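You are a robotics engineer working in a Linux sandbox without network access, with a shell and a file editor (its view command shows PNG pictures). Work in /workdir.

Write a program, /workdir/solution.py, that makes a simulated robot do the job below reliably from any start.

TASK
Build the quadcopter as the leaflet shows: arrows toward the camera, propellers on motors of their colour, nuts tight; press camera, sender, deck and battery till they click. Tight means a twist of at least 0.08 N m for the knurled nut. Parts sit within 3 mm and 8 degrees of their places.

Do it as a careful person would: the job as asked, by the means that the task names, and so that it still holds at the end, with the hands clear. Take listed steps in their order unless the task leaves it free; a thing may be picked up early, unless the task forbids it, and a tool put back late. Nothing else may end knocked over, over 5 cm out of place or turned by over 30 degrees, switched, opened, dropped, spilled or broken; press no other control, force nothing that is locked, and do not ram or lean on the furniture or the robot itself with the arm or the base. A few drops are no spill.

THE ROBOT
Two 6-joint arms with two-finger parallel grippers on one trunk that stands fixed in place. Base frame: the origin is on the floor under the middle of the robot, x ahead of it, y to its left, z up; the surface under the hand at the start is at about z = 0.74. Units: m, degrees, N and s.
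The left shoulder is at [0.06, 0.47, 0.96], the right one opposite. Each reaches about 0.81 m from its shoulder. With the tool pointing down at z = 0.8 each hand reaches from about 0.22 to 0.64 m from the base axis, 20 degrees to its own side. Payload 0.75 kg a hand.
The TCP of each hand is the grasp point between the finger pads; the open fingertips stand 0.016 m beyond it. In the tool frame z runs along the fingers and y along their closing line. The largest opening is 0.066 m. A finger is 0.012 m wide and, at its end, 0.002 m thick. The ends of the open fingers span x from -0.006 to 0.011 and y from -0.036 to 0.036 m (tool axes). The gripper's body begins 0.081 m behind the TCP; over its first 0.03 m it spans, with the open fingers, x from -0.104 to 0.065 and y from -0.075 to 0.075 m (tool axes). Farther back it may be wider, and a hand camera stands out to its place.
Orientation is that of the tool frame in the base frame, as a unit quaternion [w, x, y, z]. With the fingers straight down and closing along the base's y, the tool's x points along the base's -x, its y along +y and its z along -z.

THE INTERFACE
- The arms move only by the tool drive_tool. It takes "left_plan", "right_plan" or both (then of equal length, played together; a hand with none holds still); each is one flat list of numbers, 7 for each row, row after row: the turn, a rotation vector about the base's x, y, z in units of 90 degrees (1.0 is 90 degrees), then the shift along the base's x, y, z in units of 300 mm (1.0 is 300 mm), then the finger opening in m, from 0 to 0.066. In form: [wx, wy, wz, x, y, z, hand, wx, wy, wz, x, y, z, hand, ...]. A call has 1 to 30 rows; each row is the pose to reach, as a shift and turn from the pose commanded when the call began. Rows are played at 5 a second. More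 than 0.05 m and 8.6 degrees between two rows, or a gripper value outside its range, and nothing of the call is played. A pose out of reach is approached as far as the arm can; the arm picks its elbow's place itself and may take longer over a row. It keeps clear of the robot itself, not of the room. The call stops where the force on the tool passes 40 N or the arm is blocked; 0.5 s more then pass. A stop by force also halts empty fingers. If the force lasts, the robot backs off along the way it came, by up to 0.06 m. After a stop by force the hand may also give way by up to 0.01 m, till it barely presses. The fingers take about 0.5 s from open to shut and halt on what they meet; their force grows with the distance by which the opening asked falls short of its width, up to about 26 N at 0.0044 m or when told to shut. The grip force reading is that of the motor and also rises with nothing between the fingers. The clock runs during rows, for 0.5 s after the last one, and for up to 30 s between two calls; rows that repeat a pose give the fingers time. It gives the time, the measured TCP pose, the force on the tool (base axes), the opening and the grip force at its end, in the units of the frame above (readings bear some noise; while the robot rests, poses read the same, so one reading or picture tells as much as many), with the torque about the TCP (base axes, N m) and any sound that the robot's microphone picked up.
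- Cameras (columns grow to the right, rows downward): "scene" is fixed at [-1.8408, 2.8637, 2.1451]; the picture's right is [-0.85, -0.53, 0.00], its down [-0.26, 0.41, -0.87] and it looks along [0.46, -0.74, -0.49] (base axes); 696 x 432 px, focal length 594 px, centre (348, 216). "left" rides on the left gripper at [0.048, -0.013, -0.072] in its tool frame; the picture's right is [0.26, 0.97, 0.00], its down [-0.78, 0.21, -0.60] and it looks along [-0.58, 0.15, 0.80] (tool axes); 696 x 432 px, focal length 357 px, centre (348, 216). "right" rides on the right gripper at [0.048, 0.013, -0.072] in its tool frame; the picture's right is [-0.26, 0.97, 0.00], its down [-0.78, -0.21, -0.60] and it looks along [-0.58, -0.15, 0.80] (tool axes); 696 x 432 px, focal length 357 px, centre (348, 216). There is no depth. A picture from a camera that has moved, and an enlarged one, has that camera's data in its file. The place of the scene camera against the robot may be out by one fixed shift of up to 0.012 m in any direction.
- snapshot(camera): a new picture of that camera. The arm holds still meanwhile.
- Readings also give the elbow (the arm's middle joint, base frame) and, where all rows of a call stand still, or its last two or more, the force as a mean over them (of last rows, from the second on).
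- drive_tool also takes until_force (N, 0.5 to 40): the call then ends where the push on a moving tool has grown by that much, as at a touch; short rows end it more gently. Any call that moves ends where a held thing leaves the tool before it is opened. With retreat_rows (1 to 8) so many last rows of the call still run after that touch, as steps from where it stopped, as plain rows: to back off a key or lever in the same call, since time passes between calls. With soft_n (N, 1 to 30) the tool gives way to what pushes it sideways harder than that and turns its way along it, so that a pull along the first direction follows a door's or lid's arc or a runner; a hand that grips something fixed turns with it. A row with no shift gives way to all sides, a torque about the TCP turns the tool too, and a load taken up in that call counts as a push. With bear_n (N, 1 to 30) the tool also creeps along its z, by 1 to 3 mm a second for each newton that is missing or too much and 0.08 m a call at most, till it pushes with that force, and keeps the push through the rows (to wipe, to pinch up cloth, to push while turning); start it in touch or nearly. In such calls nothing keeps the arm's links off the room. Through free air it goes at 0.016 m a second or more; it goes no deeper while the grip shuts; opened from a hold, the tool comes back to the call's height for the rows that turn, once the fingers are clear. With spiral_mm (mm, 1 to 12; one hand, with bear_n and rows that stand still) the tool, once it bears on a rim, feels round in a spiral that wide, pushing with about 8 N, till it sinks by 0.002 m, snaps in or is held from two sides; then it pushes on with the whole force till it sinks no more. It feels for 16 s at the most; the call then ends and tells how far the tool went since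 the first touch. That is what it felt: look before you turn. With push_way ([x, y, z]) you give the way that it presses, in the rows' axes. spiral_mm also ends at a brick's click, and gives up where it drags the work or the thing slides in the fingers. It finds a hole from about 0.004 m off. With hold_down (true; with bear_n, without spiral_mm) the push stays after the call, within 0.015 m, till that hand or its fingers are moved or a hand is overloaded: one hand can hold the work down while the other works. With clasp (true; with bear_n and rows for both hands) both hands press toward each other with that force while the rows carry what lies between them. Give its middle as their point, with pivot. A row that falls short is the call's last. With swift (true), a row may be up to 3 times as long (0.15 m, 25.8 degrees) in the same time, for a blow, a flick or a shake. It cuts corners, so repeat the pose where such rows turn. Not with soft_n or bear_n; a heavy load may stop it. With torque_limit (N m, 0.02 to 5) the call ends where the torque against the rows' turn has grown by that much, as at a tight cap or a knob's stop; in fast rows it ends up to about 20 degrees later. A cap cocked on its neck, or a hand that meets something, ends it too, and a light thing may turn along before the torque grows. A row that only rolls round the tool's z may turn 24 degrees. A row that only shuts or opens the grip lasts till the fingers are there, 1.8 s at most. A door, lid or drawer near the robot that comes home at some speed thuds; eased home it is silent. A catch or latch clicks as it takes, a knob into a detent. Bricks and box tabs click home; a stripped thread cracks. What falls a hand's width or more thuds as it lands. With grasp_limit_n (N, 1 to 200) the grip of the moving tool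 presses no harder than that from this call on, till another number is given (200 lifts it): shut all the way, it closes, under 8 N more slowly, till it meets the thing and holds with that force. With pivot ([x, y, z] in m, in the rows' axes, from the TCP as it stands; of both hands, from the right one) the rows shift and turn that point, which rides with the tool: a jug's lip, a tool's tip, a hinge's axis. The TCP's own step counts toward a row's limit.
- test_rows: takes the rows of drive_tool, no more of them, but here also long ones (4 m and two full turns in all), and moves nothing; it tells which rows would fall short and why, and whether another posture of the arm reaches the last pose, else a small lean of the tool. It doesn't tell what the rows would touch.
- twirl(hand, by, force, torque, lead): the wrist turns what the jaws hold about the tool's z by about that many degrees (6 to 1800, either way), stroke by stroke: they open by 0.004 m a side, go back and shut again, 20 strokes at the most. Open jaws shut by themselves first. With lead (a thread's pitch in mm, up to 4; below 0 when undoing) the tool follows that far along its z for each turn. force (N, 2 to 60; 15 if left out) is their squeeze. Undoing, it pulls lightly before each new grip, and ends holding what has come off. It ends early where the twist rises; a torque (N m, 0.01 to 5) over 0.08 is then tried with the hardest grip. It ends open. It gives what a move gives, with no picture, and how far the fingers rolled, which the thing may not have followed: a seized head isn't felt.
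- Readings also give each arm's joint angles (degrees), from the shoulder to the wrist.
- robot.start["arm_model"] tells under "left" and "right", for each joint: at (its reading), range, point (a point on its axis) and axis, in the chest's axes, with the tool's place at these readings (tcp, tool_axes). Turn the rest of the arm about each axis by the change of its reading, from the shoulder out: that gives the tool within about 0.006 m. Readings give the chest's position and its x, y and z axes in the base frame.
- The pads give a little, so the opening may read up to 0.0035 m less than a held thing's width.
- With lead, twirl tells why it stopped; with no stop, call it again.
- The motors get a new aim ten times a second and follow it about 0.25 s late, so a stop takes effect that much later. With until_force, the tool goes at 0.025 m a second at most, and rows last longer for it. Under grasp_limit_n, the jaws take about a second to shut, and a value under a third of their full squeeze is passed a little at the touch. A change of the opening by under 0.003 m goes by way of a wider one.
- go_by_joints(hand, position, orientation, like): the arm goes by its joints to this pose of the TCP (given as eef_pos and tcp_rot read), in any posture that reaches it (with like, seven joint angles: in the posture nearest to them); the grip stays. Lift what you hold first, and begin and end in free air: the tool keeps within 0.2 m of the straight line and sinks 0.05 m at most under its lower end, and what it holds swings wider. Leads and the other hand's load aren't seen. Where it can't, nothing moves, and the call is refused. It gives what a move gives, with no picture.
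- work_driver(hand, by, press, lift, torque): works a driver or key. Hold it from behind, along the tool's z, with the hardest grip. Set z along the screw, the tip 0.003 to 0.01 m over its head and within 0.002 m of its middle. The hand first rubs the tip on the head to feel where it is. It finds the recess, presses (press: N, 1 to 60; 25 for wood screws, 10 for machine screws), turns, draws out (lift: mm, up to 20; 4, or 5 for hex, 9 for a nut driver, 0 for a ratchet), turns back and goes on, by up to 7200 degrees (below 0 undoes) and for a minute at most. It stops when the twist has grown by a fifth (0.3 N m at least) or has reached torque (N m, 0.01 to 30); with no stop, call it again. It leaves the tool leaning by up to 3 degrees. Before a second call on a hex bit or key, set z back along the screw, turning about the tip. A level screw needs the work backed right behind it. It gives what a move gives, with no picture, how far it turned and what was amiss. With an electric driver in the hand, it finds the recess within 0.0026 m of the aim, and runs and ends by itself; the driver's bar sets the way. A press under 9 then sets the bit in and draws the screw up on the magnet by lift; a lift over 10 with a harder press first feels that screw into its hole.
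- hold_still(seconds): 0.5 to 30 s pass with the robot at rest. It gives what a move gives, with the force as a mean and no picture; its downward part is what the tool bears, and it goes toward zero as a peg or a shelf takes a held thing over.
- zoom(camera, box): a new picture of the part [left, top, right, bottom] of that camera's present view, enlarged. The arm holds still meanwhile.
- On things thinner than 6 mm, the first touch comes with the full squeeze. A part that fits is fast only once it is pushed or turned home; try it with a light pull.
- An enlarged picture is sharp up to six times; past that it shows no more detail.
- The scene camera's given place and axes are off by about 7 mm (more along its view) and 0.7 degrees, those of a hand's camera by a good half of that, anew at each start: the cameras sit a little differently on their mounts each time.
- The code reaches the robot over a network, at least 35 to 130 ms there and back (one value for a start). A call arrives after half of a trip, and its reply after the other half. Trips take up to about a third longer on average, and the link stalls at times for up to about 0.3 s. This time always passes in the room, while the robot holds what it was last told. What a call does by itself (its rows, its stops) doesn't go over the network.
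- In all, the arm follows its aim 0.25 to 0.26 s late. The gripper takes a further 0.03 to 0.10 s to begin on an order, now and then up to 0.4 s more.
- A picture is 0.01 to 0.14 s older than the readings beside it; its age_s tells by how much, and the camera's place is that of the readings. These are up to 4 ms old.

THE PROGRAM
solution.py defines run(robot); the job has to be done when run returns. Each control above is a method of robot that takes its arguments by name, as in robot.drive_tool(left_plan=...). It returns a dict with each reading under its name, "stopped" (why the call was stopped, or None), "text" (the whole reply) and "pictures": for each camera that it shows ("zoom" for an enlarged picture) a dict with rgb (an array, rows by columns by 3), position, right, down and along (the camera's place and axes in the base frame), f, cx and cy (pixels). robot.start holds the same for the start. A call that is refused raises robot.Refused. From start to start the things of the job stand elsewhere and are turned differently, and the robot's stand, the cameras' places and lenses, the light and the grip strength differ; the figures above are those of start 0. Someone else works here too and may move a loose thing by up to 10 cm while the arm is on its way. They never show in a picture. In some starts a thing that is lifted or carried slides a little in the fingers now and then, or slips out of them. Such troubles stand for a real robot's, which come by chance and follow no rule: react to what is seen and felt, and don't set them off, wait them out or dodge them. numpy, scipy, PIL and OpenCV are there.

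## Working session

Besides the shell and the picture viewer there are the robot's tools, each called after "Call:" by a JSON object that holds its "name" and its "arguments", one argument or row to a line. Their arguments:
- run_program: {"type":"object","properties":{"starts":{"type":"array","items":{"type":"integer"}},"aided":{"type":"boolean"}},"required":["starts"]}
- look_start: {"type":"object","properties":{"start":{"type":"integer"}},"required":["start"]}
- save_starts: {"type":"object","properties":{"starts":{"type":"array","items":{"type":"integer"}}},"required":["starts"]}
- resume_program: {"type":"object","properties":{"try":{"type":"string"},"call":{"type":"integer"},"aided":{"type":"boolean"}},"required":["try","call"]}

Start 0 reads:
time: 0.0
left_eef_pos: [0.4257, 0.3665, 1.0086]
left_tcp_rot: [-0.007, 0.001, 1.0, 0.002]
left_contact_force: [-0.9, 0.4, 0.1]
left_wrist_torque: [-0.02, -0.04, -0.04]
left_width: 0.066
left_grasp_force: 0.1
left_joint angles: [15.8, 5.2, 0.0, 93.5, 0.0, 82.2, 15.7]
left_elbow: [0.1428, 0.446, 1.2529]
right_eef_pos: [0.3385, -0.0958, 1.0149]
right_tcp_rot: [-0.006, -0.002, 1.0, -0.006]
right_contact_force: [-0.6, 0.2, -0.3]
right_wrist_torque: [-0.01, 0.0, 0.0]
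right_width: 0.066
right_grasp_force: 0.1
right_joint angles: [53.3, 22.5, 0.0, 67.5, 0.1, 91.0, 53.0]
right_elbow: [0.1609, -0.3341, 1.2141]
chest position: [-0.0, 0.0001, 0.9598]
chest axes: [[1.0, 0.0, 0.0], [0.0, 1.0, 0.0], [0.0, 0.0, 1.0]]
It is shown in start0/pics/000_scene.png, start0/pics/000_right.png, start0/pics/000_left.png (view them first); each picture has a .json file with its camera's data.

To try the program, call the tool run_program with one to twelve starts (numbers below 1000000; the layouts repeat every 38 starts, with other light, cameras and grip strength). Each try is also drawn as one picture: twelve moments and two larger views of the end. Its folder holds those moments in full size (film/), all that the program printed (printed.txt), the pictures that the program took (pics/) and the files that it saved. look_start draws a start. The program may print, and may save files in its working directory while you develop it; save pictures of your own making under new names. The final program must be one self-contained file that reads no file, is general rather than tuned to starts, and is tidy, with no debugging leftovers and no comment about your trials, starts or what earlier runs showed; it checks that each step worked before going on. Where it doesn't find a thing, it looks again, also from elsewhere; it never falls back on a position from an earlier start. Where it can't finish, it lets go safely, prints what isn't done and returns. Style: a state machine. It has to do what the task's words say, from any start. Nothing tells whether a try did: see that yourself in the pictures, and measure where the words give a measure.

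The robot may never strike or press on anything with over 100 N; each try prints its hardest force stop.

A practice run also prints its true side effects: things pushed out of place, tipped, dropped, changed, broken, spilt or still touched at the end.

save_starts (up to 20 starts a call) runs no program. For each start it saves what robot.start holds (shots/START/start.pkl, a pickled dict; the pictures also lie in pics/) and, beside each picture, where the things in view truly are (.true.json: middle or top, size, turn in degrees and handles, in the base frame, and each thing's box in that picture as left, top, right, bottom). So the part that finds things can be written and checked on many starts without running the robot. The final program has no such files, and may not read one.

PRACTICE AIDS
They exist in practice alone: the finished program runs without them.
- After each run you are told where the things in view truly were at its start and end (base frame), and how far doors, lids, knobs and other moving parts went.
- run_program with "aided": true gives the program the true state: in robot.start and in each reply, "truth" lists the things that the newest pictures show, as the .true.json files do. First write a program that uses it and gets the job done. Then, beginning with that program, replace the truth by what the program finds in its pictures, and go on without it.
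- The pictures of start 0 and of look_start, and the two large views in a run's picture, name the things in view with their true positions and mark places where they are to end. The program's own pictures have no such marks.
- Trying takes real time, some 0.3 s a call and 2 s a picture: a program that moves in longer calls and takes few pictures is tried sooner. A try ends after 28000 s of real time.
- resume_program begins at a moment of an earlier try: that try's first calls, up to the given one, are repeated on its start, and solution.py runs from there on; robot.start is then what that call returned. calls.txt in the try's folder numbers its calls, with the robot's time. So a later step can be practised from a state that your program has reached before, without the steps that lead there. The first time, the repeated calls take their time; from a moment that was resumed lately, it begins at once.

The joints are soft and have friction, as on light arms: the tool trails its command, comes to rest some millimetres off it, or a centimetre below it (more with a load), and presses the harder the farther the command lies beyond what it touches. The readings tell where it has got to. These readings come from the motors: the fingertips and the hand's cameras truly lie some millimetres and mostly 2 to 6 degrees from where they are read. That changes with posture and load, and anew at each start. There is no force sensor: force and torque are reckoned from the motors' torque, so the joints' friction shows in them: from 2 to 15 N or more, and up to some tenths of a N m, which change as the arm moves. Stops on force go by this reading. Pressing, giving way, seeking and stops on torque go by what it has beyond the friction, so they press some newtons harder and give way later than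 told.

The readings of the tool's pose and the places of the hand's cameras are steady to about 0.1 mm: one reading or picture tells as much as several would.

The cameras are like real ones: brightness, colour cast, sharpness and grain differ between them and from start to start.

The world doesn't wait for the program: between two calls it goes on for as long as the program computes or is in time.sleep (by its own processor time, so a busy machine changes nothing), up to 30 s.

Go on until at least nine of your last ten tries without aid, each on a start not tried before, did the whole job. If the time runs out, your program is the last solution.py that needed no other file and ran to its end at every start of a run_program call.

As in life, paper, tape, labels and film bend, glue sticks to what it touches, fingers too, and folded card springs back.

```bash
cd /workdir; ls -laR . | head -50; cat start0/pics/*.json; nproc; free -g
```

```text
.:
total 16
drwxr-xr-x  4 agent agent 4096 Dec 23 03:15 .
drwxr-xr-x 22 root  root  4096 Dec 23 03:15 ..
drwxr-xr-x  2 agent agent 4096 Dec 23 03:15 pics
drwxr-xr-x  3 agent agent 4096 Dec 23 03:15 start0

./pics:
total 8
drwxr-xr-x 2 agent agent 4096 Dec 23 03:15 .
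drwxr-xr-x 4 agent agent 4096 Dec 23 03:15 ..

./start0:
total 12
drwxr-xr-x 3 agent agent 4096 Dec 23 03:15 .
drwxr-xr-x 4 agent agent 4096 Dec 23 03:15 ..
drwxr-xr-x 2 agent agent 4096 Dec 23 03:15 pics

./start0/pics:
total 1340
drwxr-xr-x 2 agent agent   4096 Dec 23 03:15 .
drwxr-xr-x 3 agent agent   4096 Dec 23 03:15 ..
-rw-r--r-- 1 agent agent    196 Jan  1  1970 000_left.json
-rw-r--r-- 1 agent agent 448016 Jan  1  1970 000_left.png
-rw-r--r-- 1 agent agent    200 Jan  1  1970 000_right.json
-rw-r--r-- 1 agent agent 485075 Jan  1  1970 000_right.png
-rw-r--r-- 1 agent agent    200 Jan  1  1970 000_scene.json
-rw-r--r-- 1 agent agent 413363 Jan  1  1970 000_scene.png
{"position": [0.3777, 0.3533, 1.0821], "right": [-0.2543, 0.967, 0.0078], "down": [0.7838, 0.2014, 0.5874], "along": [0.5665, 0.1555, -0.8092], "f": 357.0, "cx": 348.0, "cy": 216.0, "age_s": 0.04}{"position": [0.2909, -0.0826, 1.0885], "right": [0.2525, 0.9675, -0.0142], "down": [0.7825, -0.1955, 0.591], "along": [0.5691, -0.1603, -0.8065], "f": 357.0, "cx": 348.0, "cy": 216.0, "age_s": 0.043}{"position": [-1.8408, 2.8637, 2.1451], "right": [-0.8494, -0.5278, 0.0], "down": [-0.2562, 0.4124, -0.8742], "along": [0.4614, -0.7426, -0.4855], "f": 593.5, "cx": 348.0, "cy": 216.0, "age_s": 0.113}2
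               total        used        free      shared  buff/cache   available
Mem:               3           0           3           0           0           3
Swap:              0           0           0
```

View /workdir/start0/pics/000_scene.png

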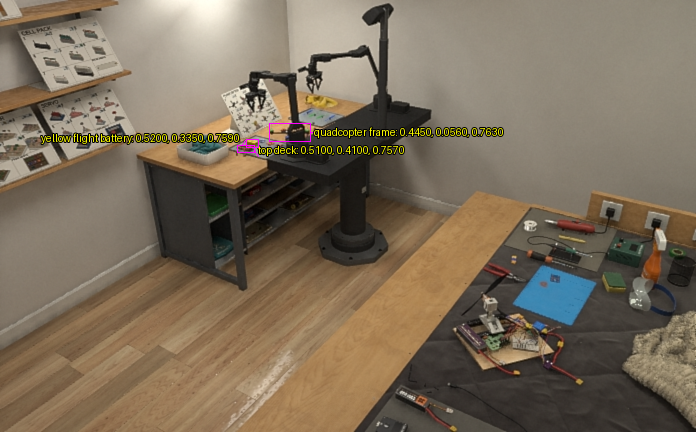

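View /workdir/start0/pics/000_right.png

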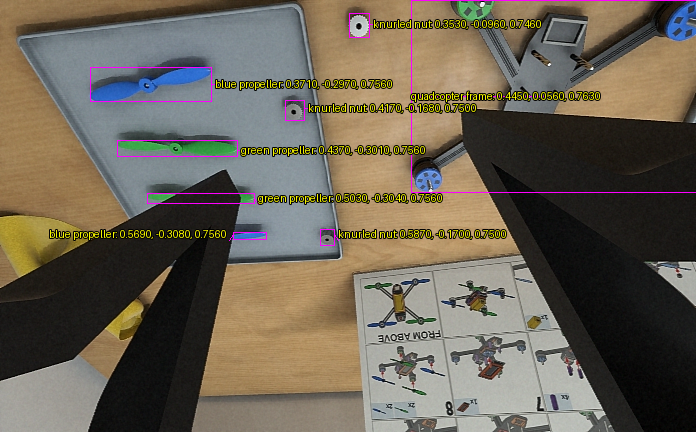

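View /workdir/start0/pics/000_left.png

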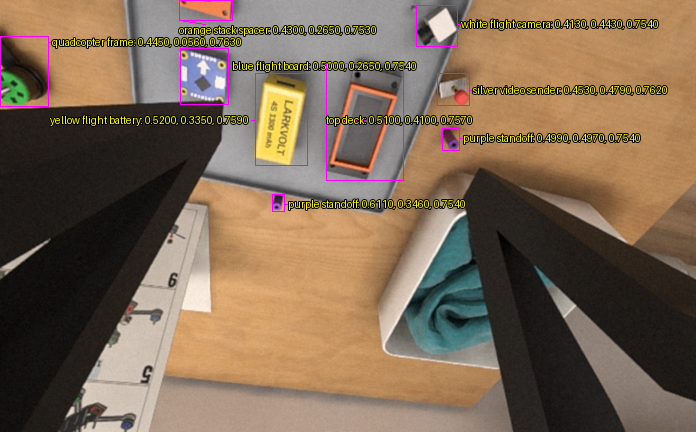

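Call:
{"name": "save_starts", "arguments": {
  "starts": [0,1,2,3,4,5,6,7,8,9,10,11,12,13,14,15,16,17,18,19]
}}

```text
shots/0: start.pkl, pics/000_scene.true.json, pics/000_right.true.json, pics/000_left.true.json
shots/1: start.pkl, pics/000_scene.true.json, pics/000_right.true.json, pics/000_left.true.json
shots/2: start.pkl, pics/000_scene.true.json, pics/000_right.true.json, pics/000_left.true.json
shots/3: start.pkl, pics/000_scene.true.json, pics/000_right.true.json, pics/000_left.true.json
shots/4: start.pkl, pics/000_scene.true.json, pics/000_right.true.json, pics/000_left.true.json
shots/5: start.pkl, pics/000_scene.true.json, pics/000_right.true.json, pics/000_left.true.json
shots/6: start.pkl, pics/000_scene.true.json, pics/000_right.true.json, pics/000_left.true.json
shots/7: start.pkl, pics/000_scene.true.json, pics/000_right.true.json, pics/000_left.true.json
shots/8: start.pkl, pics/000_scene.true.json, pics/000_right.true.json, pics/000_left.true.json
shots/9: start.pkl, pics/000_scene.true.json, pics/000_right.true.json, pics/000_left.true.json
shots/10: start.pkl, pics/000_scene.true.json, pics/000_right.true.json, pics/000_left.true.json
shots/11: start.pkl, pics/000_scene.true.json, pics/000_right.true.json, pics/000_left.true.json
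shots/12: start.pkl, pics/000_scene.true.json, pics/000_right.true.json, pics/000_left.true.json
shots/13: start.pkl, pics/000_scene.true.json, pics/000_right.true.json, pics/000_left.true.json
shots/14: start.pkl, pics/000_scene.true.json, pics/000_right.true.json, pics/000_left.true.json
shots/15: start.pkl, pics/000_scene.true.json, pics/000_right.true.json, pics/000_left.true.json
shots/16: start.pkl, pics/000_scene.true.json, pics/000_right.true.json, pics/000_left.true.json
shots/17: start.pkl, pics/000_scene.true.json, pics/000_right.true.json, pics/000_left.true.json
shots/18: start.pkl, pics/000_scene.true.json, pics/000_right.true.json, pics/000_left.true.json
shots/19: start.pkl, pics/000_scene.true.json, pics/000_right.true.json, pics/000_left.true.json
```

Call:
{"name": "look_start", "arguments": {
  "start": 1
}}

```text
time: 0.0
left_eef_pos: [0.3514, -0.0016, 0.9572]
left_tcp_rot: [-0.005, 0.003, 1.0, 0.007]
left_contact_force: [-0.5, 0.3, -0.4]
left_wrist_torque: [-0.02, -0.02, 0.05]
left_width: 0.066
left_grasp_force: 0.0
left_joint angles: [58.2, 47.0, 0.0, 36.2, 0.1, 97.9, 57.9]
left_elbow: [0.1971, 0.249, 1.121]
right_eef_pos: [0.3539, -0.2853, 1.0588]
right_tcp_rot: [-0.006, -0.002, 1.0, -0.004]
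right_contact_force: [-0.1, 0.4, -0.3]
right_wrist_torque: [0.0, -0.01, 0.01]
right_width: 0.066
right_grasp_force: 0.1
right_joint angles: [32.2, -1.8, 0.0, 92.4, 0.0, 90.3, 32.0]
right_elbow: [0.1032, -0.4429, 1.262]
chest position: [-0.0001, 0.0001, 0.9598]
chest axes: [[1.0, 0.0, 0.0], [0.0, 1.0, 0.0], [0.0, 0.0, 1.0]]
pictures: runs/002_start1/pics/000_scene.png, runs/002_start1/pics/000_right.png, runs/002_start1/pics/000_left.png
```

```bash
cd /workdir; ls shots/0 shots/0/pics; for f in shots/0/pics/*.true.json; do echo $f; cat $f; echo; done; python -c "
import pickle
d=pickle.load(open('shots/0/start.pkl','rb'))
for k,v in d.items():
    if k!='pictures': print(k, repr(v))
print({k:{a:(b if a!='rgb' else b.shape) for a,b in v.items()} for k,v in d['pictures'].items()})
"; python -V; pip list 2>/dev/null
```

```text
shots/0:
pics
start.pkl

shots/0/pics:
000_left.json
000_left.png
000_left.true.json
000_right.json
000_right.png
000_right.true.json
000_scene.json
000_scene.png
000_scene.true.json
shots/0/pics/000_left.true.json
{"time_s": 0.0, "things": [{"name": "quadcopter frame", "centre": [0.445, 0.056, 0.763], "size": [0.193, 0.193, 0.047], "yaw": 76.0, "tilt": 0, "foot_top_z": [0.74, 0.787], "box": [0, 36, 48, 106]}, {"name": "orange stack spacer", "centre": [0.43, 0.265, 0.753], "size": [0.038, 0.038, 0.005], "yaw": -90.0, "tilt": 0, "foot_top_z": [0.751, 0.756], "box": [179, 0, 232, 20]}, {"name": "blue flight board", "centre": [0.5, 0.265, 0.754], "size": [0.038, 0.038, 0.006], "yaw": -90.0, "tilt": 0, "foot_top_z": [0.751, 0.757], "box": [180, 48, 228, 104]}, {"name": "purple standoff", "centre": [0.499, 0.497, 0.754], "size": [0.01, 0.01, 0.028], "yaw": -113.0, "tilt": 0, "foot_top_z": [0.74, 0.768], "box": [442, 128, 459, 150]}, {"name": "purple standoff",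 "centre": [0.611, 0.346, 0.754], "size": [0.01, 0.01, 0.028], "yaw": -101.0, "tilt": 0, "foot_top_z": [0.74, 0.768], "box": [272, 194, 284, 211]}, {"name": "blue propeller", "centre": [0.371, -0.297, 0.756], "size": [0.127, 0.014, 0.008], "yaw": -87.0, "tilt": 0, "foot_top_z": [0.752, 0.76]}, {"name": "green propeller", "centre": [0.503, -0.304, 0.756], "size": [0.127, 0.014, 0.008], "yaw": -98.0, "tilt": 0, "foot_top_z": [0.752, 0.76]}, {"name": "blue propeller", "centre": [0.569, -0.308, 0.756], "size": [0.127, 0.014, 0.008], "yaw": -89.0, "tilt": 0, "foot_top_z": [0.752, 0.76]}, {"name": "green propeller", "centre": [0.437, -0.301, 0.756], "size": [0.127, 0.014, 0.008], "yaw": -100.0, "tilt": 0, "foot_top_z": [0.752, 0.76]}, {"name": "white flight camera", "centre": [0.413, 0.443, 0.754], "size": [0.019, 0.026, 0.02], "yaw": 51.0, "tilt": 0, "foot_top_z": [0.744, 0.764], "box": [416, 5, 457, 46]}, {"name": "silver video sender", "centre": [0.453, 0.479, 0.762], "size": [0.024, 0.014, 0.044], "yaw": 118.0, "tilt": 0, "foot_top_z": [0.74, 0.784], "box": [437, 73, 469, 105]}, {"name": "top deck", "centre": [0.51, 0.41, 0.757], "size": [0.044, 0.108, 0.012], "yaw": -90.0, "tilt": 0, "foot_top_z": [0.751, 0.763], "box": [326, 63, 403, 180]}, {"name": "yellow flight battery", "centre": [0.52, 0.335, 0.759], "size": [0.035, 0.072, 0.03], "yaw": -90.0, "tilt": 0, "foot_top_z": [0.744, 0.774], "box": [255, 73, 307, 165]}, {"name": "knurled nut", "centre": [0.587, -0.17, 0.75], "size": [0.017, 0.017, 0.012], "yaw": -161.0, "tilt": 0, "foot_top_z": [0.744, 0.756]}, {"name": "knurled nut", "centre": [0.417, -0.168, 0.75], "size": [0.017, 0.017, 0.012], "yaw": 177.0, "tilt": 0, "foot_top_z": [0.744, 0.756]}, {"name": "knurled nut", "centre": [0.353, -0.096, 0.746], "size": [0.017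, 0.017, 0.012], "yaw": 162.0, "tilt": 0, "foot_top_z": [0.74, 0.752]}]}
shots/0/pics/000_right.true.json
{"time_s": 0.0, "things": [{"name": "quadcopter frame", "centre": [0.445, 0.056, 0.763], "size": [0.193, 0.193, 0.047], "yaw": 76.0, "tilt": 0, "foot_top_z": [0.74, 0.787], "box": [411, 0, 696, 192]}, {"name": "orange stack spacer", "centre": [0.43, 0.265, 0.753], "size": [0.038, 0.038, 0.005], "yaw": -90.0, "tilt": 0, "foot_top_z": [0.751, 0.756]}, {"name": "blue flight board", "centre": [0.5, 0.265, 0.754], "size": [0.038, 0.038, 0.006], "yaw": -90.0, "tilt": 0, "foot_top_z": [0.751, 0.757]}, {"name": "purple standoff", "centre": [0.499, 0.497, 0.754], "size": [0.01, 0.01, 0.028], "yaw": -113.0, "tilt": 0, "foot_top_z": [0.74, 0.768]}, {"name": "purple standoff", "centre": [0.611, 0.346, 0.754], "size": [0.01, 0.01, 0.028], "yaw": -101.0, "tilt": 0, "foot_top_z": [0.74, 0.768]}, {"name": "blue propeller", "centre": [0.371, -0.297, 0.756], "size": [0.127, 0.014, 0.008], "yaw": -87.0, "tilt": 0, "foot_top_z": [0.752, 0.76], "box": [90, 67, 211, 101]}, {"name": "green propeller", "centre": [0.503, -0.304, 0.756], "size": [0.127, 0.014, 0.008], "yaw": -98.0, "tilt": 0, "foot_top_z": [0.752, 0.76], "box": [147, 193, 254, 203]}, {"name": "blue propeller", "centre": [0.569, -0.308, 0.756], "size": [0.127, 0.014, 0.008], "yaw": -89.0, "tilt": 0, "foot_top_z": [0.752, 0.76], "box": [233, 232, 266, 239]}, {"name": "green propeller", "centre": [0.437, -0.301, 0.756], "size": [0.127, 0.014, 0.008], "yaw": -100.0, "tilt": 0, "foot_top_z": [0.752, 0.76], "box": [117, 140, 237, 156]}, {"name": "white flight camera", "centre": [0.413, 0.443, 0.754], "size": [0.019, 0.026, 0.02], "yaw": 51.0, "tilt": 0, "foot_top_z": [0.744, 0.764]}, {"name": "silver video sender", "centre": [0.453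, 0.479, 0.762], "size": [0.024, 0.014, 0.044], "yaw": 118.0, "tilt": 0, "foot_top_z": [0.74, 0.784]}, {"name": "top deck", "centre": [0.51, 0.41, 0.757], "size": [0.044, 0.108, 0.012], "yaw": -90.0, "tilt": 0, "foot_top_z": [0.751, 0.763]}, {"name": "yellow flight battery", "centre": [0.52, 0.335, 0.759], "size": [0.035, 0.072, 0.03], "yaw": -90.0, "tilt": 0, "foot_top_z": [0.744, 0.774]}, {"name": "knurled nut", "centre": [0.587, -0.17, 0.75], "size": [0.017, 0.017, 0.012], "yaw": -161.0, "tilt": 0, "foot_top_z": [0.744, 0.756], "box": [320, 229, 334, 245]}, {"name": "knurled nut", "centre": [0.417, -0.168, 0.75], "size": [0.017, 0.017, 0.012], "yaw": 177.0, "tilt": 0, "foot_top_z": [0.744, 0.756], "box": [285, 100, 304, 120]}, {"name": "knurled nut", "centre": [0.353, -0.096, 0.746], "size": [0.017, 0.017, 0.012], "yaw": 162.0, "tilt": 0, "foot_top_z": [0.74, 0.752], "box": [349, 13, 369, 37]}]}
shots/0/pics/000_scene.true.json
{"time_s": 0.0, "things": [{"name": "quadcopter frame", "centre": [0.445, 0.056, 0.763], "size": [0.193, 0.193, 0.047], "yaw": 76.0, "tilt": 0, "foot_top_z": [0.74, 0.787], "box": [269, 123, 310, 141]}, {"name": "orange stack spacer", "centre": [0.43, 0.265, 0.753], "size": [0.038, 0.038, 0.005], "yaw": -90.0, "tilt": 0, "foot_top_z": [0.751, 0.756]}, {"name": "blue flight board", "centre": [0.5, 0.265, 0.754], "size": [0.038, 0.038, 0.006], "yaw": -90.0, "tilt": 0, "foot_top_z": [0.751, 0.757]}, {"name": "purple standoff", "centre": [0.499, 0.497, 0.754], "size": [0.01, 0.01, 0.028], "yaw": -113.0, "tilt": 0, "foot_top_z": [0.74, 0.768]}, {"name": "purple standoff", "centre": [0.611, 0.346, 0.754], "size": [0.01, 0.01, 0.028], "yaw": -101.0, "tilt": 0, "foot_top_z": [0.74, 0.768]}, {"name": "blue propeller", "centre": [0.371, -0.297, 0.756], "size":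 [0.127, 0.014, 0.008], "yaw": -87.0, "tilt": 0, "foot_top_z": [0.752, 0.76]}, {"name": "green propeller", "centre": [0.503, -0.304, 0.756], "size": [0.127, 0.014, 0.008], "yaw": -98.0, "tilt": 0, "foot_top_z": [0.752, 0.76]}, {"name": "blue propeller", "centre": [0.569, -0.308, 0.756], "size": [0.127, 0.014, 0.008], "yaw": -89.0, "tilt": 0, "foot_top_z": [0.752, 0.76]}, {"name": "green propeller", "centre": [0.437, -0.301, 0.756], "size": [0.127, 0.014, 0.008], "yaw": -100.0, "tilt": 0, "foot_top_z": [0.752, 0.76]}, {"name": "white flight camera", "centre": [0.413, 0.443, 0.754], "size": [0.019, 0.026, 0.02], "yaw": 51.0, "tilt": 0, "foot_top_z": [0.744, 0.764]}, {"name": "silver video sender", "centre": [0.453, 0.479, 0.762], "size": [0.024, 0.014, 0.044], "yaw": 118.0, "tilt": 0, "foot_top_z": [0.74, 0.784]}, {"name": "top deck", "centre": [0.51, 0.41, 0.757], "size": [0.044, 0.108, 0.012], "yaw": -90.0, "tilt": 0, "foot_top_z": [0.751, 0.763], "box": [237, 145, 254, 152]}, {"name": "yellow flight battery", "centre": [0.52, 0.335, 0.759], "size": [0.035, 0.072, 0.03], "yaw": -90.0, "tilt": 0, "foot_top_z": [0.744, 0.774], "box": [246, 139, 258, 147]}, {"name": "knurled nut", "centre": [0.587, -0.17, 0.75], "size": [0.017, 0.017, 0.012], "yaw": -161.0, "tilt": 0, "foot_top_z": [0.744, 0.756]}, {"name": "knurled nut", "centre": [0.417, -0.168, 0.75], "size": [0.017, 0.017, 0.012], "yaw": 177.0, "tilt": 0, "foot_top_z": [0.744, 0.756]}, {"name": "knurled nut", "centre": [0.353, -0.096, 0.746], "size": [0.017, 0.017, 0.012], "yaw": 162.0, "tilt": 0, "foot_top_z": [0.74, 0.752]}]}
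stopped None
text 'time: 0.0\nleft_eef_pos: [0.4257, 0.3665, 1.0086]\nleft_tcp_rot: [-0.007, 0.001, 1.0, 0.002]\nleft_contact_force: [-0.9, 0.4, 0.1]\nleft_wrist_torque: [-0.02, -0.04, -0.04]\nleft_width: 0.066\nleft_grasp_force: 0.1\nleft_joint angles: [15.8, 5.2, 0.0, 93.5, 0.0, 82.2, 15.7]\nleft_elbow: [0.1428, 0.446, 1.2529]\nright_eef_pos: [0.3385, -0.0958, 1.0149]\nright_tcp_rot: [-0.006, -0.002, 1.0, -0.006]\nright_contact_force: [-0.6, 0.2, -0.3]\nright_wrist_torque: [-0.01, 0.0, 0.0]\nright_width: 0.066\nright_grasp_force: 0.1\nright_joint angles: [53.3, 22.5, 0.0, 67.5, 0.1, 91.0, 53.0]\nright_elbow: [0.1609, -0.3341, 1.2141]\nchest position: [-0.0, 0.0001, 0.9598]\nchest axes: [[1.0, 0.0, 0.0], [0.0, 1.0, 0.0], [0.0, 0.0, 1.0]]'
time 0.0
left_eef_pos [0.4257, 0.3665, 1.0086]
left_tcp_rot [-0.007, 0.001, 1.0, 0.002]
left_contact_force [-0.9, 0.4, 0.1]
left_wrist_torque [-0.02, -0.04, -0.04]
left_width 0.066
left_grasp_force 0.1
left_joint angles [15.8, 5.2, 0.0, 93.5, 0.0, 82.2, 15.7]
left_elbow [0.1428, 0.446, 1.2529]
right_eef_pos [0.3385, -0.0958, 1.0149]
right_tcp_rot [-0.006, -0.002, 1.0, -0.006]
right_contact_force [-0.6, 0.2, -0.3]
right_wrist_torque [-0.01, 0.0, 0.0]
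right_width 0.066
right_grasp_force 0.1
right_joint angles [53.3, 22.5, 0.0, 67.5, 0.1, 91.0, 53.0]
right_elbow [0.1609, -0.3341, 1.2141]
chest position [-0.0, 0.0001, 0.9598]
chest axes [[1.0, 0.0, 0.0], [0.0, 1.0, 0.0], [0.0, 0.0, 1.0]]
arm_model {'left': {'at': [15.83, 5.2, 0.0, 93.47, 0.02, 82.21, 15.69], 'range': [[-175.0, 175.0], [-104.0, 70.0], [0.0, 0.0], [2.0, 178.0], [-175.0, 175.0], [-105.0, 126.0], [-175.0, 175.0]], 'point': [[0.06, 0.47, -0.0481], [0.06, 0.47, 0.0], [0.06, 0.47, 0.0], [0.1432, 0.4464, 0.2934], [0.3334, 0.3925, 0.2632], [0.4286, 0.3655, 0.2481], [0.427, 0.3659, 0.1434]], 'axis': [[0.0, 0.0, -1.0], [0.2728, 0.9621, 0.0], [0.0, 0.0, 0.0], [0.2728, 0.9621, 0.0], [-0.9511, 0.2696, 0.1507], [0.2727, 0.9621, -0.0004], [0.0148, -0.0038, 0.9999]], 'slides': [False, False, False, False, False, False, False], 'tcp': [0.4257, 0.3663, 0.0484], 'tool_axes': [[-0.9999, 0.0015, 0.014], [0.0015, 1.0, 0.0038], [-0.014, 0.0038, -0.9999]]}, 'right': {'at': [53.28, 22.47, 0.0, 67.49, 0.14, 91.03, 53.03], 'range': [[-175.0, 175.0], [-104.0, 70.0], [0.0, 0.0], [2.0, 178.0], [-175.0, 175.0], [-105.0, 126.0], [-175.0, 175.0]], 'point': [[0.06, -0.47, -0.048], [0.06, -0.47, 0.0], [0.06, -0.47, 0.0], [0.1615, -0.334, 0.2545], [0.281, -0.1737, 0.2546], [0.3408, -0.0935, 0.2547], [0.3395, -0.0948, 0.15]], 'axis': [[0.0, 0.0, 1.0], [-0.8016, 0.5979, 0.0], [0.0, 0.0, 0.0], [-0.8016, 0.5979, 0.0], [0.5979, 0.8016, 0.0008], [-0.8016, 0.5979, 0.0025], [-0.0122, -0.0123, -0.9999]], 'slides': [False, False, False, False, False, False, False], 'tcp': [0.3385, -0.096, 0.055], 'tool_axes': [[-0.9999, -0.0035, 0.0115], [-0.0036, 0.9999, -0.0123], [-0.0114, -0.0123, -0.9999]]}}
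{'scene': {'position': array([-1.8408,  2.8637,  2.1451]), 'right': array([-0.8494, -0.5278,  0.    ]), 'down': array([-0.2562,  0.4124, -0.8742]), 'along': array([ 0.4614, -0.7426, -0.4855]), 'f': 593.5, 'cx': 348.0, 'cy': 216.0, 'age_s': 0.113, 'rgb': (432, 696, 3)}, 'right': {'position': array([ 0.2909, -0.0826,  1.0885]), 'right': array([ 0.2525,  0.9675, -0.0142]), 'down': array([ 0.7825, -0.1955,  0.591 ]), 'along': array([ 0.5691, -0.1603, -0.8065]), 'f': 357.0, 'cx': 348.0, 'cy': 216.0, 'age_s': 0.043, 'rgb': (432, 696, 3)}, 'left': {'position': array([0.3777, 0.3533, 1.0821]), 'right': array([-0.2543,  0.967 ,  0.0078]), 'down': array([0.7838, 0.2014, 0.5874]), 'along': array([ 0.5665,  0.1555, -0.8092]), 'f': 357.0, 'cx': 348.0, 'cy': 216.0, 'age_s': 0.04, 'rgb': (432, 696, 3)}}
Python 3.13.15
```

View /workdir/runs/002_start1/pics/000_left.png

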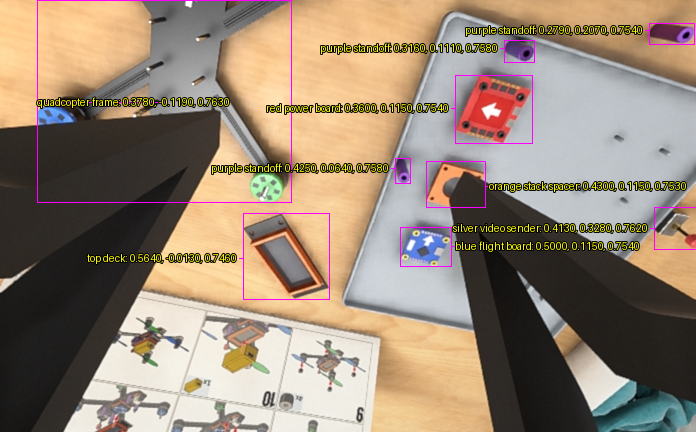

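View /workdir/runs/002_start1/pics/000_right.png

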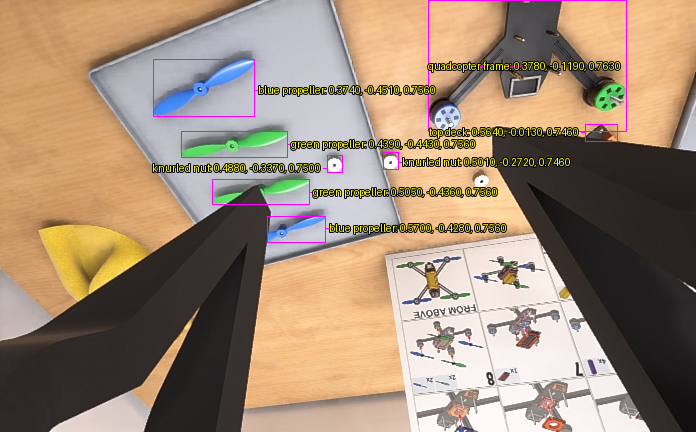

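View /workdir/runs/002_start1/pics/000_scene.png

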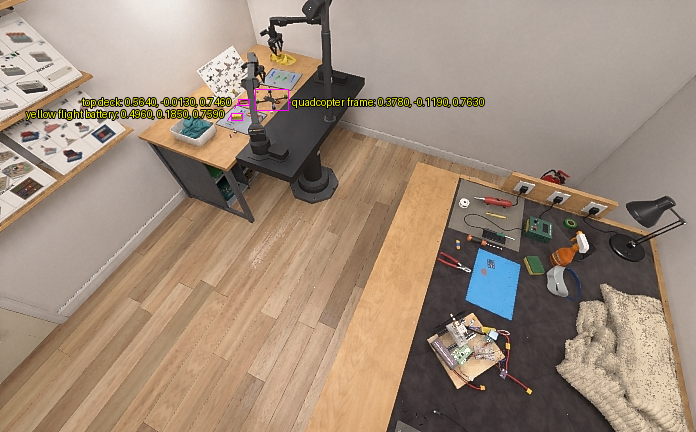

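Call:
{"name": "save_starts", "arguments": {
  "starts": [20,21,22,23,24,25,26,27,28,29,30,31,32,33,34,35,36,37,38,39]
}}

```text
shots/20: start.pkl, pics/000_scene.true.json, pics/000_right.true.json, pics/000_left.true.json
shots/21: start.pkl, pics/000_scene.true.json, pics/000_right.true.json, pics/000_left.true.json
shots/22: start.pkl, pics/000_scene.true.json, pics/000_right.true.json, pics/000_left.true.json
shots/23: start.pkl, pics/000_scene.true.json, pics/000_right.true.json, pics/000_left.true.json
shots/24: start.pkl, pics/000_scene.true.json, pics/000_right.true.json, pics/000_left.true.json
shots/25: start.pkl, pics/000_scene.true.json, pics/000_right.true.json, pics/000_left.true.json
shots/26: start.pkl, pics/000_scene.true.json, pics/000_right.true.json, pics/000_left.true.json
shots/27: start.pkl, pics/000_scene.true.json, pics/000_right.true.json, pics/000_left.true.json
shots/28: start.pkl, pics/000_scene.true.json, pics/000_right.true.json, pics/000_left.true.json
shots/29: start.pkl, pics/000_scene.true.json, pics/000_right.true.json, pics/000_left.true.json
shots/30: start.pkl, pics/000_scene.true.json, pics/000_right.true.json, pics/000_left.true.json
shots/31: start.pkl, pics/000_scene.true.json, pics/000_right.true.json, pics/000_left.true.json
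shots/32: start.pkl, pics/000_scene.true.json, pics/000_right.true.json, pics/000_left.true.json
shots/33: start.pkl, pics/000_scene.true.json, pics/000_right.true.json, pics/000_left.true.json
shots/34: start.pkl, pics/000_scene.true.json, pics/000_right.true.json, pics/000_left.true.json
shots/35: start.pkl, pics/000_scene.true.json, pics/000_right.true.json, pics/000_left.true.json
shots/36: start.pkl, pics/000_scene.true.json, pics/000_right.true.json, pics/000_left.true.json
shots/37: start.pkl, pics/000_scene.true.json, pics/000_right.true.json, pics/000_left.true.json
shots/38: start.pkl, pics/000_scene.true.json, pics/000_right.true.json, pics/000_left.true.json
shots/39: start.pkl, pics/000_scene.true.json, pics/000_right.true.json, pics/000_left.true.json
```

```bash
cd /workdir; python -c "
import numpy, scipy, cv2, PIL
print(numpy.__version__, scipy.__version__, cv2.__version__, PIL.__version__)
"; python -c "import torch" ; python -c "import matplotlib"; python -c "import sklearn"; which gcc g++ cc; python - <<'E'
import json,pickle,collections
import numpy as np
S=collections.defaultdict(list)
for s in range(40):
    t=json.load(open(f'shots/{s}/pics/000_left.true.json'))['things']
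    d=pickle.load(open(f'shots/{s}/start.pkl','rb'))
    fr=[x for x in t if 'frame' in x['name']]
    print(s,len(t),[(x['centre'],x['yaw']) for x in fr], d['chest position'], d['pictures']['left']['f'], d['pictures']['right']['f'], d['arm_model']['left']['point'][1])
    for x in t: S[x['name']].append(x['centre']+[x['foot_top_z'][0],x['tilt']]+x['size'])
for k,v in S.items():
    v=np.array(v); print(k,len(v)); print('   ',v.min(0)); print('   ',v.max(0))
E
```

```text
2.3.5 1.16.1 4.12.0 12.3.0
0 16 [([0.445, 0.056, 0.763], 76.0)] [-0.0, 0.0001, 0.9598] 357.0 357.0 [0.06, 0.47, 0.0]
1 16 [([0.378, -0.119, 0.763], -95.0)] [-0.0001, 0.0001, 0.9598] 357.0 357.0 [0.06, 0.47, 0.0]
2 16 [([0.478, -0.093, 0.763], -90.0)] [0.0002, 0.0002, 0.9598] 357.0 357.0 [0.06, 0.47, 0.0]
3 16 [([0.532, -0.113, 0.763], -91.0)] [0.0001, 0.0, 0.9599] 357.0 357.0 [0.06, 0.47, 0.0]
4 16 [([0.552, -0.094, 0.763], -85.0)] [0.0, 0.0, 0.9599] 357.0 357.0 [0.06, 0.47, 0.0]
5 16 [([0.522, -0.008, 0.763], 180.0)] [-0.0001, -0.0001, 0.9599] 357.0 357.0 [0.06, 0.47, 0.0]
6 16 [([0.502, 0.06, 0.763], -178.0)] [0.0001, -0.0001, 0.96] 357.0 357.0 [0.06, 0.47, 0.0]
7 16 [([0.443, -0.063, 0.763], 80.0)] [-0.0, 0.0, 0.9601] 357.0 357.0 [0.06, 0.47, 0.0]
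8 16 [([0.516, -0.129, 0.763], 99.0)] [0.0001, -0.0, 0.9599] 357.0 357.0 [0.06, 0.47, 0.0]
9 16 [([0.46, -0.064, 0.763], -139.0)] [0.0002, -0.0, 0.9601] 357.0 357.0 [0.06, 0.47, 0.0]
10 16 [([0.451, -0.091, 0.763], -16.0)] [-0.0001, 0.0001, 0.96] 357.0 357.0 [0.06, 0.47, 0.0]
11 16 [([0.432, -0.079, 0.763], -58.0)] [-0.0002, 0.0003, 0.9598] 357.0 357.0 [0.06, 0.47, 0.0]
12 16 [([0.475, -0.06, 0.763], -90.0)] [-0.0002, -0.0001, 0.9602] 357.0 357.0 [0.06, 0.47, 0.0]
13 16 [([0.471, -0.048, 0.763], -80.0)] [-0.0, 0.0001, 0.96] 357.0 357.0 [0.06, 0.47, 0.0]
14 16 [([0.471, -0.022, 0.763], -139.0)] [-0.0, -0.0001, 0.96] 357.0 357.0 [0.06, 0.47, 0.0]
15 16 [([0.441, -0.031, 0.763], -102.0)] [-0.0001, 0.0, 0.9601] 357.0 357.0 [0.06, 0.47, 0.0]
16 16 [([0.545, -0.044, 0.763], -60.0)] [-0.0, 0.0, 0.96] 357.0 357.0 [0.06, 0.47, 0.0]
17 16 [([0.485, -0.102, 0.763], -93.0)] [0.0, 0.0001, 0.96] 357.0 357.0 [0.06, 0.47, 0.0]
18 16 [([0.475, -0.11, 0.763], -90.0)] [-0.0002, -0.0002, 0.9601] 357.0 357.0 [0.06, 0.47, 0.0]
19 16 [([0.487, -0.061, 0.763], -67.0)] [0.0001, 0.0001, 0.96] 357.0 357.0 [0.06, 0.47, 0.0]
20 16 [([0.501, -0.026, 0.763], 27.0)] [-0.0001, 0.0001, 0.9598] 357.0 357.0 [0.06, 0.47, 0.0]
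21 16 [([0.536, 0.051, 0.763], -107.0)] [-0.0001, 0.0003, 0.96] 357.0 357.0 [0.06, 0.47, 0.0]
22 16 [([0.465, -0.09, 0.763], -82.0)] [-0.0002, -0.0001, 0.9599] 357.0 357.0 [0.06, 0.47, 0.0]
23 16 [([0.418, -0.026, 0.763], -89.0)] [0.0, -0.0, 0.96] 357.0 357.0 [0.06, 0.47, 0.0]
24 16 [([0.492, 0.045, 0.763], -81.0)] [0.0001, 0.0001, 0.96] 357.0 357.0 [0.06, 0.47, 0.0]
25 16 [([0.47, -0.062, 0.763], 178.0)] [0.0001, 0.0, 0.96] 357.0 357.0 [0.06, 0.47, 0.0]
26 16 [([0.5, 0.022, 0.763], -2.0)] [0.0001, -0.0001, 0.9601] 357.0 357.0 [0.06, 0.47, 0.0]
27 16 [([0.467, -0.176, 0.763], -167.0)] [0.0001, -0.0002, 0.96] 357.0 357.0 [0.06, 0.47, 0.0]
28 16 [([0.489, -0.041, 0.763], -92.0)] [0.0, 0.0, 0.96] 357.0 357.0 [0.06, 0.47, 0.0]
29 16 [([0.464, 0.019, 0.763], 99.0)] [-0.0002, -0.0, 0.9601] 357.0 357.0 [0.06, 0.47, 0.0]
30 16 [([0.508, 0.051, 0.763], 80.0)] [0.0001, 0.0001, 0.9598] 357.0 357.0 [0.06, 0.47, 0.0]
31 16 [([0.4, -0.055, 0.763], 40.0)] [-0.0, -0.0002, 0.9598] 357.0 357.0 [0.06, 0.47, 0.0]
32 16 [([0.558, 0.036, 0.763], -87.0)] [0.0, 0.0001, 0.96] 357.0 357.0 [0.06, 0.47, 0.0]
33 16 [([0.497, -0.04, 0.763], -100.0)] [-0.0, -0.0, 0.9599] 357.0 357.0 [0.06, 0.47, 0.0]
34 16 [([0.532, -0.083, 0.763], 172.0)] [0.0001, -0.0, 0.9602] 357.0 357.0 [0.06, 0.47, 0.0]
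35 16 [([0.53, -0.111, 0.763], -79.0)] [0.0002, -0.0, 0.9599] 357.0 357.0 [0.06, 0.47, 0.0]
36 16 [([0.474, -0.043, 0.763], -91.0)] [0.0001, -0.0002, 0.9599] 357.0 357.0 [0.06, 0.47, 0.0]
37 16 [([0.442, -0.066, 0.763], -45.0)] [0.0002, -0.0, 0.9599] 357.0 357.0 [0.06, 0.47, 0.0]
38 16 [([0.445, 0.056, 0.763], 76.0)] [0.0001, 0.0001, 0.9601] 357.0 357.0 [0.06, 0.47, 0.0]
39 16 [([0.378, -0.119, 0.763], -95.0)] [-0.0001, 0.0001, 0.9599] 357.0 357.0 [0.06, 0.47, 0.0]
quadcopter frame 40
    [ 0.378 -0.176  0.763  0.74   0.     0.193  0.193  0.047]
    [0.558 0.06  0.763 0.74  0.    0.193 0.193 0.047]
orange stack spacer 40
    [0.38  0.065 0.753 0.751 0.    0.038 0.038 0.005]
    [0.489 0.28  0.753 0.751 0.    0.038 0.038 0.005]
blue flight board 40
    [0.45  0.065 0.754 0.751 0.    0.038 0.038 0.006]
    [0.559 0.279 0.754 0.751 0.    0.038 0.038 0.006]
purple standoff 127
    [ 0.275 -0.046  0.745  0.738  0.     0.01   0.01   0.028]
    [6.49e-01 5.27e-01 7.58e-01 7.44e-01 9.00e+01 1.00e-02 1.00e-02 2.80e-02]
blue propeller 78
    [ 0.329 -0.49   0.756  0.752  0.     0.127  0.014  0.008]
    [ 0.619 -0.279  0.756  0.752  0.     0.127  0.014  0.008]
green propeller 75
    [ 0.395 -0.489  0.756  0.752  0.     0.127  0.014  0.008]
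    [ 0.553 -0.28   0.756  0.752  0.     0.127  0.014  0.008]
white flight camera 27
    [ 0.273 -0.165  0.75   0.74   0.     0.019  0.026  0.02 ]
    [0.64  0.443 0.754 0.744 0.    0.019 0.026 0.02 ]
silver video sender 36
    [ 0.274 -0.042  0.747  0.74   0.     0.024  0.014  0.044]
    [6.79e-01 5.12e-01 7.66e-01 7.44e-01 9.00e+01 2.40e-02 1.40e-02 4.40e-02]
top deck 40
    [ 0.333 -0.013  0.746  0.74   0.     0.044  0.108  0.012]
    [5.92e-01 5.26e-01 7.57e-01 7.51e-01 1.50e+01 4.40e-02 1.08e-01 1.20e-02]
yellow flight battery 40
    [ 0.286 -0.012  0.755  0.74   0.     0.035  0.072  0.03 ]
    [0.618 0.433 0.759 0.744 0.    0.035 0.072 0.03 ]
knurled nut 51
    [ 0.28  -0.486  0.746  0.74   0.     0.017  0.017  0.012]
    [0.7   0.141 0.75  0.744 0.    0.017 0.017 0.012]
red power board 39
    [0.31  0.065 0.754 0.751 0.    0.044 0.042 0.006]
    [0.419 0.289 0.754 0.751 0.    0.044 0.042 0.006]
grey electronics tray 5
    [0.405 0.185 0.747 0.74  0.    0.26  0.3   0.014]
    [0.455 0.235 0.747 0.74  0.    0.26  0.3   0.014]
grey propeller tray 2
    [ 0.461 -0.392  0.749  0.74   0.     0.26   0.3    0.019]
    [ 0.473 -0.262  0.749  0.74   0.     0.26   0.3    0.019]Traceback (most recent call last):
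  File "<string>", line 1, in <module>
    import torch
ModuleNotFoundError: No module named 'torch'
Traceback (most recent call last):
  File "<string>", line 1, in <module>
    import matplotlib
ModuleNotFoundError: No module named 'matplotlib'
Traceback (most recent call last):
  File "<string>", line 1, in <module>
    import sklearn
ModuleNotFoundError: No module named 'sklearn'
which: no gcc in (/usr/local/sbin:/usr/local/bin:/usr/sbin:/usr/bin:/sbin:/bin)
which: no g++ in (/usr/local/sbin:/usr/local/bin:/usr/sbin:/usr/bin:/sbin:/bin)
which: no cc in (/usr/local/sbin:/usr/local/bin:/usr/sbin:/usr/bin:/sbin:/bin)
```

```bash
cd /workdir; cat > solution.py <<'E'
import numpy as np, time, os
from scipy.spatial.transform import Rotation as Rot
def run(robot):
    print(os.getcwd())
    s=robot.start
    print(s.get('truth'))
    t=time.time()
    r=robot.go_by_joints(hand='right',position=[0.33,-0.35,1.05],orientation=[0,0,1,0])
    print(time.time()-t, r['text'])
    R=Rot.from_euler('y',-20,degrees=True)*Rot.from_quat([0,1,0,0])
    q=R.as_quat(); q=[q[3],q[0],q[1],q[2]]
    r=robot.go_by_joints(hand='left',position=[0.52,0.08,1.05],orientation=[float(x) for x in q])
    print(time.time()-t, r['text'])
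    r=robot.snapshot(camera='left'); print(time.time()-t, r.keys(), r['text'])
    for box in ([116,0,348,144],[348,0,580,144],[116,120,348,264],[348,120,580,264]):
        r=robot.zoom(camera='left',box=box); print(time.time()-t,{k:(v if k!='rgb' else v.shape) for k,v in r['pictures']['zoom'].items()})
    r=robot.zoom(camera='scene',box=[200,70,316,142])
    r=robot.zoom(camera='scene',box=[130,20,430,210])
    r=robot.drive_tool(left_plan=[0,0,0,0,0,0.05,0.066]); print(time.time()-t, r.keys(), r['text'], r['pictures'].keys())
    print(r.get('truth'))
E
```

```text
(no output)
```

Call:
{"name": "run_program", "arguments": {
  "starts": [0],
  "aided": true
}}

```text
start 0: the program crashed; ended at 2 s after 2 calls; force stops 0; side effects: none; picture: runs/004_start0/film.png
truly, at the start (base frame, m): quadcopter frame middle [0.445, 0.056, 0.763], turned 76.0 degrees; orange stack spacer middle [0.43, 0.265, 0.753], turned -90.0 degrees; blue flight board middle [0.5, 0.265, 0.754], turned -90.0 degrees; purple standoff middle [0.499, 0.497, 0.754], turned -113.0 degrees; purple standoff middle [0.611, 0.346, 0.754], turned -101.0 degrees; blue propeller middle [0.371, -0.297, 0.756], turned -87.0 degrees; green propeller middle [0.503, -0.304, 0.756], turned -98.0 degrees; blue propeller middle [0.569, -0.308, 0.756], turned -89.0 degrees; green propeller middle [0.437, -0.301, 0.756], turned -100.0 degrees; white flight camera middle [0.413, 0.443, 0.754], turned 51.0 degrees; silver video sender middle [0.453, 0.479, 0.762], turned 118.0 degrees; top deck middle [0.51, 0.41, 0.757], turned -90.0 degrees; yellow flight battery middle [0.52, 0.335, 0.759], turned -90.0 degrees; knurled nut middle [0.587, -0.17, 0.75], turned -161.0 degrees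; knurled nut middle [0.417, -0.168, 0.75], turned 177.0 degrees; knurled nut middle [0.353, -0.096, 0.746], turned 162.0 degrees
truly, at the end (base frame, m): quadcopter frame middle [0.445, 0.056, 0.763], turned 76.0 degrees; orange stack spacer middle [0.43, 0.265, 0.753], turned -90.0 degrees; blue flight board middle [0.5, 0.265, 0.754], turned -90.0 degrees; purple standoff middle [0.499, 0.497, 0.754], turned -113.0 degrees; purple standoff middle [0.611, 0.346, 0.754], turned -101.0 degrees; blue propeller middle [0.371, -0.297, 0.756], turned -87.0 degrees; green propeller middle [0.503, -0.304, 0.756], turned -98.0 degrees; blue propeller middle [0.569, -0.308, 0.756], turned -89.0 degrees; green propeller middle [0.437, -0.301, 0.756], turned -100.0 degrees; white flight camera middle [0.413, 0.443, 0.754], turned 51.0 degrees; silver video sender middle [0.453, 0.479, 0.762], turned 118.0 degrees; top deck middle [0.51, 0.41, 0.757], turned -90.0 degrees; yellow flight battery middle [0.52, 0.335, 0.759], turned -90.0 degrees; knurled nut middle [0.417, -0.168, 0.75], turned 177.0 degrees; grey electronics tray middle [0.455, 0.335, 0.747], turned -90.0 degrees; grey propeller tray middle [0.471, -0.278, 0.749], turned -93.0 degrees
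re': [0.437, -0.301, 0.756], 'size': [0.127, 0.014, 0.008], 'yaw': -100.0, 'tilt': 0, 'foot_top_z': [0.752, 0.76]}, {'name': 'white flight camera', 'centre': [0.413, 0.443, 0.754], 'size': [0.019, 0.026, 0.02], 'yaw': 51.0, 'tilt': 0, 'foot_top_z': [0.744, 0.764]}, {'name': 'silver video sender', 'centre': [0.453, 0.479, 0.762], 'size': [0.024, 0.014, 0.044], 'yaw': 118.0, 'tilt': 0, 'foot_top_z': [0.74, 0.784]}, {'name': 'top deck', 'centre': [0.51, 0.41, 0.757], 'size': [0.044, 0.108, 0.012], 'yaw': -90.0, 'tilt': 0, 'foot_top_z': [0.751, 0.763]}, {'name': 'yellow flight battery', 'centre': [0.52, 0.335, 0.759], 'size': [0.035, 0.072, 0.03], 'yaw': -90.0, 'tilt': 0, 'foot_top_z': [0.744, 0.774]}, {'name': 'knurled nut', 'centre': [0.587, -0.17, 0.75], 'size': [0.017, 0.017, 0.012], 'yaw': -161.0, 'tilt': 0, 'foot_top_z': [0.744, 0.756]}, {'name': 'knurled nut', 'centre': [0.417, -0.168, 0.75], 'size': [0.017, 0.017, 0.012], 'yaw': 177.0, 'tilt': 0, 'foot_top_z': [0.744, 0.756]}, {'name': 'knurled nut', 'centre': [0.353, -0.096, 0.746], 'size': [0.017, 0.017, 0.012], 'yaw': 162.0, 'tilt': 0, 'foot_top_z': [0.74, 0.752]}]
1.574963092803955 time: 1.5
left_eef_pos: [0.4256, 0.3661, 1.0086]
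left_tcp_rot: [-0.008, 0.001, 1.0, 0.001]
left_contact_force: [-0.2, 0.1, 0.4]
left_wrist_torque: [0.05, 0.05, -0.02]
left_width: 0.066
left_grasp_force: 0.1
left_joint angles: [15.8, 5.2, 0.0, 93.5, 0.2, 82.2, 15.6]
left_elbow: [0.1428, 0.446, 1.2529]
right_eef_pos: [0.3309, -0.3485, 1.044]
right_tcp_rot: [-0.011, 0.002, 1.0, -0.003]
right_contact_force: [3.5, 1.6, 1.7]
right_wrist_torque: [-0.01, 0.15, 0.0]
right_width: 0.066
right_grasp_force: 0.0
right_joint angles: [24.0, -10.8, 0.0, 105.0, 0.2, 87.2, 24.1]
right_elbow: [0.0622, -0.4691, 1.266]
chest position: [-0.0, 0.0001, 0.9598]
chest axes: [[1.0, -0.0001, 0.0], [0.0001, 1.0, 0.0], [0.0, 0.0, 1.0]]
Traceback (most recent call last):
  File "solution.py", line 12, in run
    r=robot.go_by_joints(hand='left',position=[0.52,0.08,1.05],orientation=[float(x) for x in q])
Refused: it found no way there; nothing moved
```

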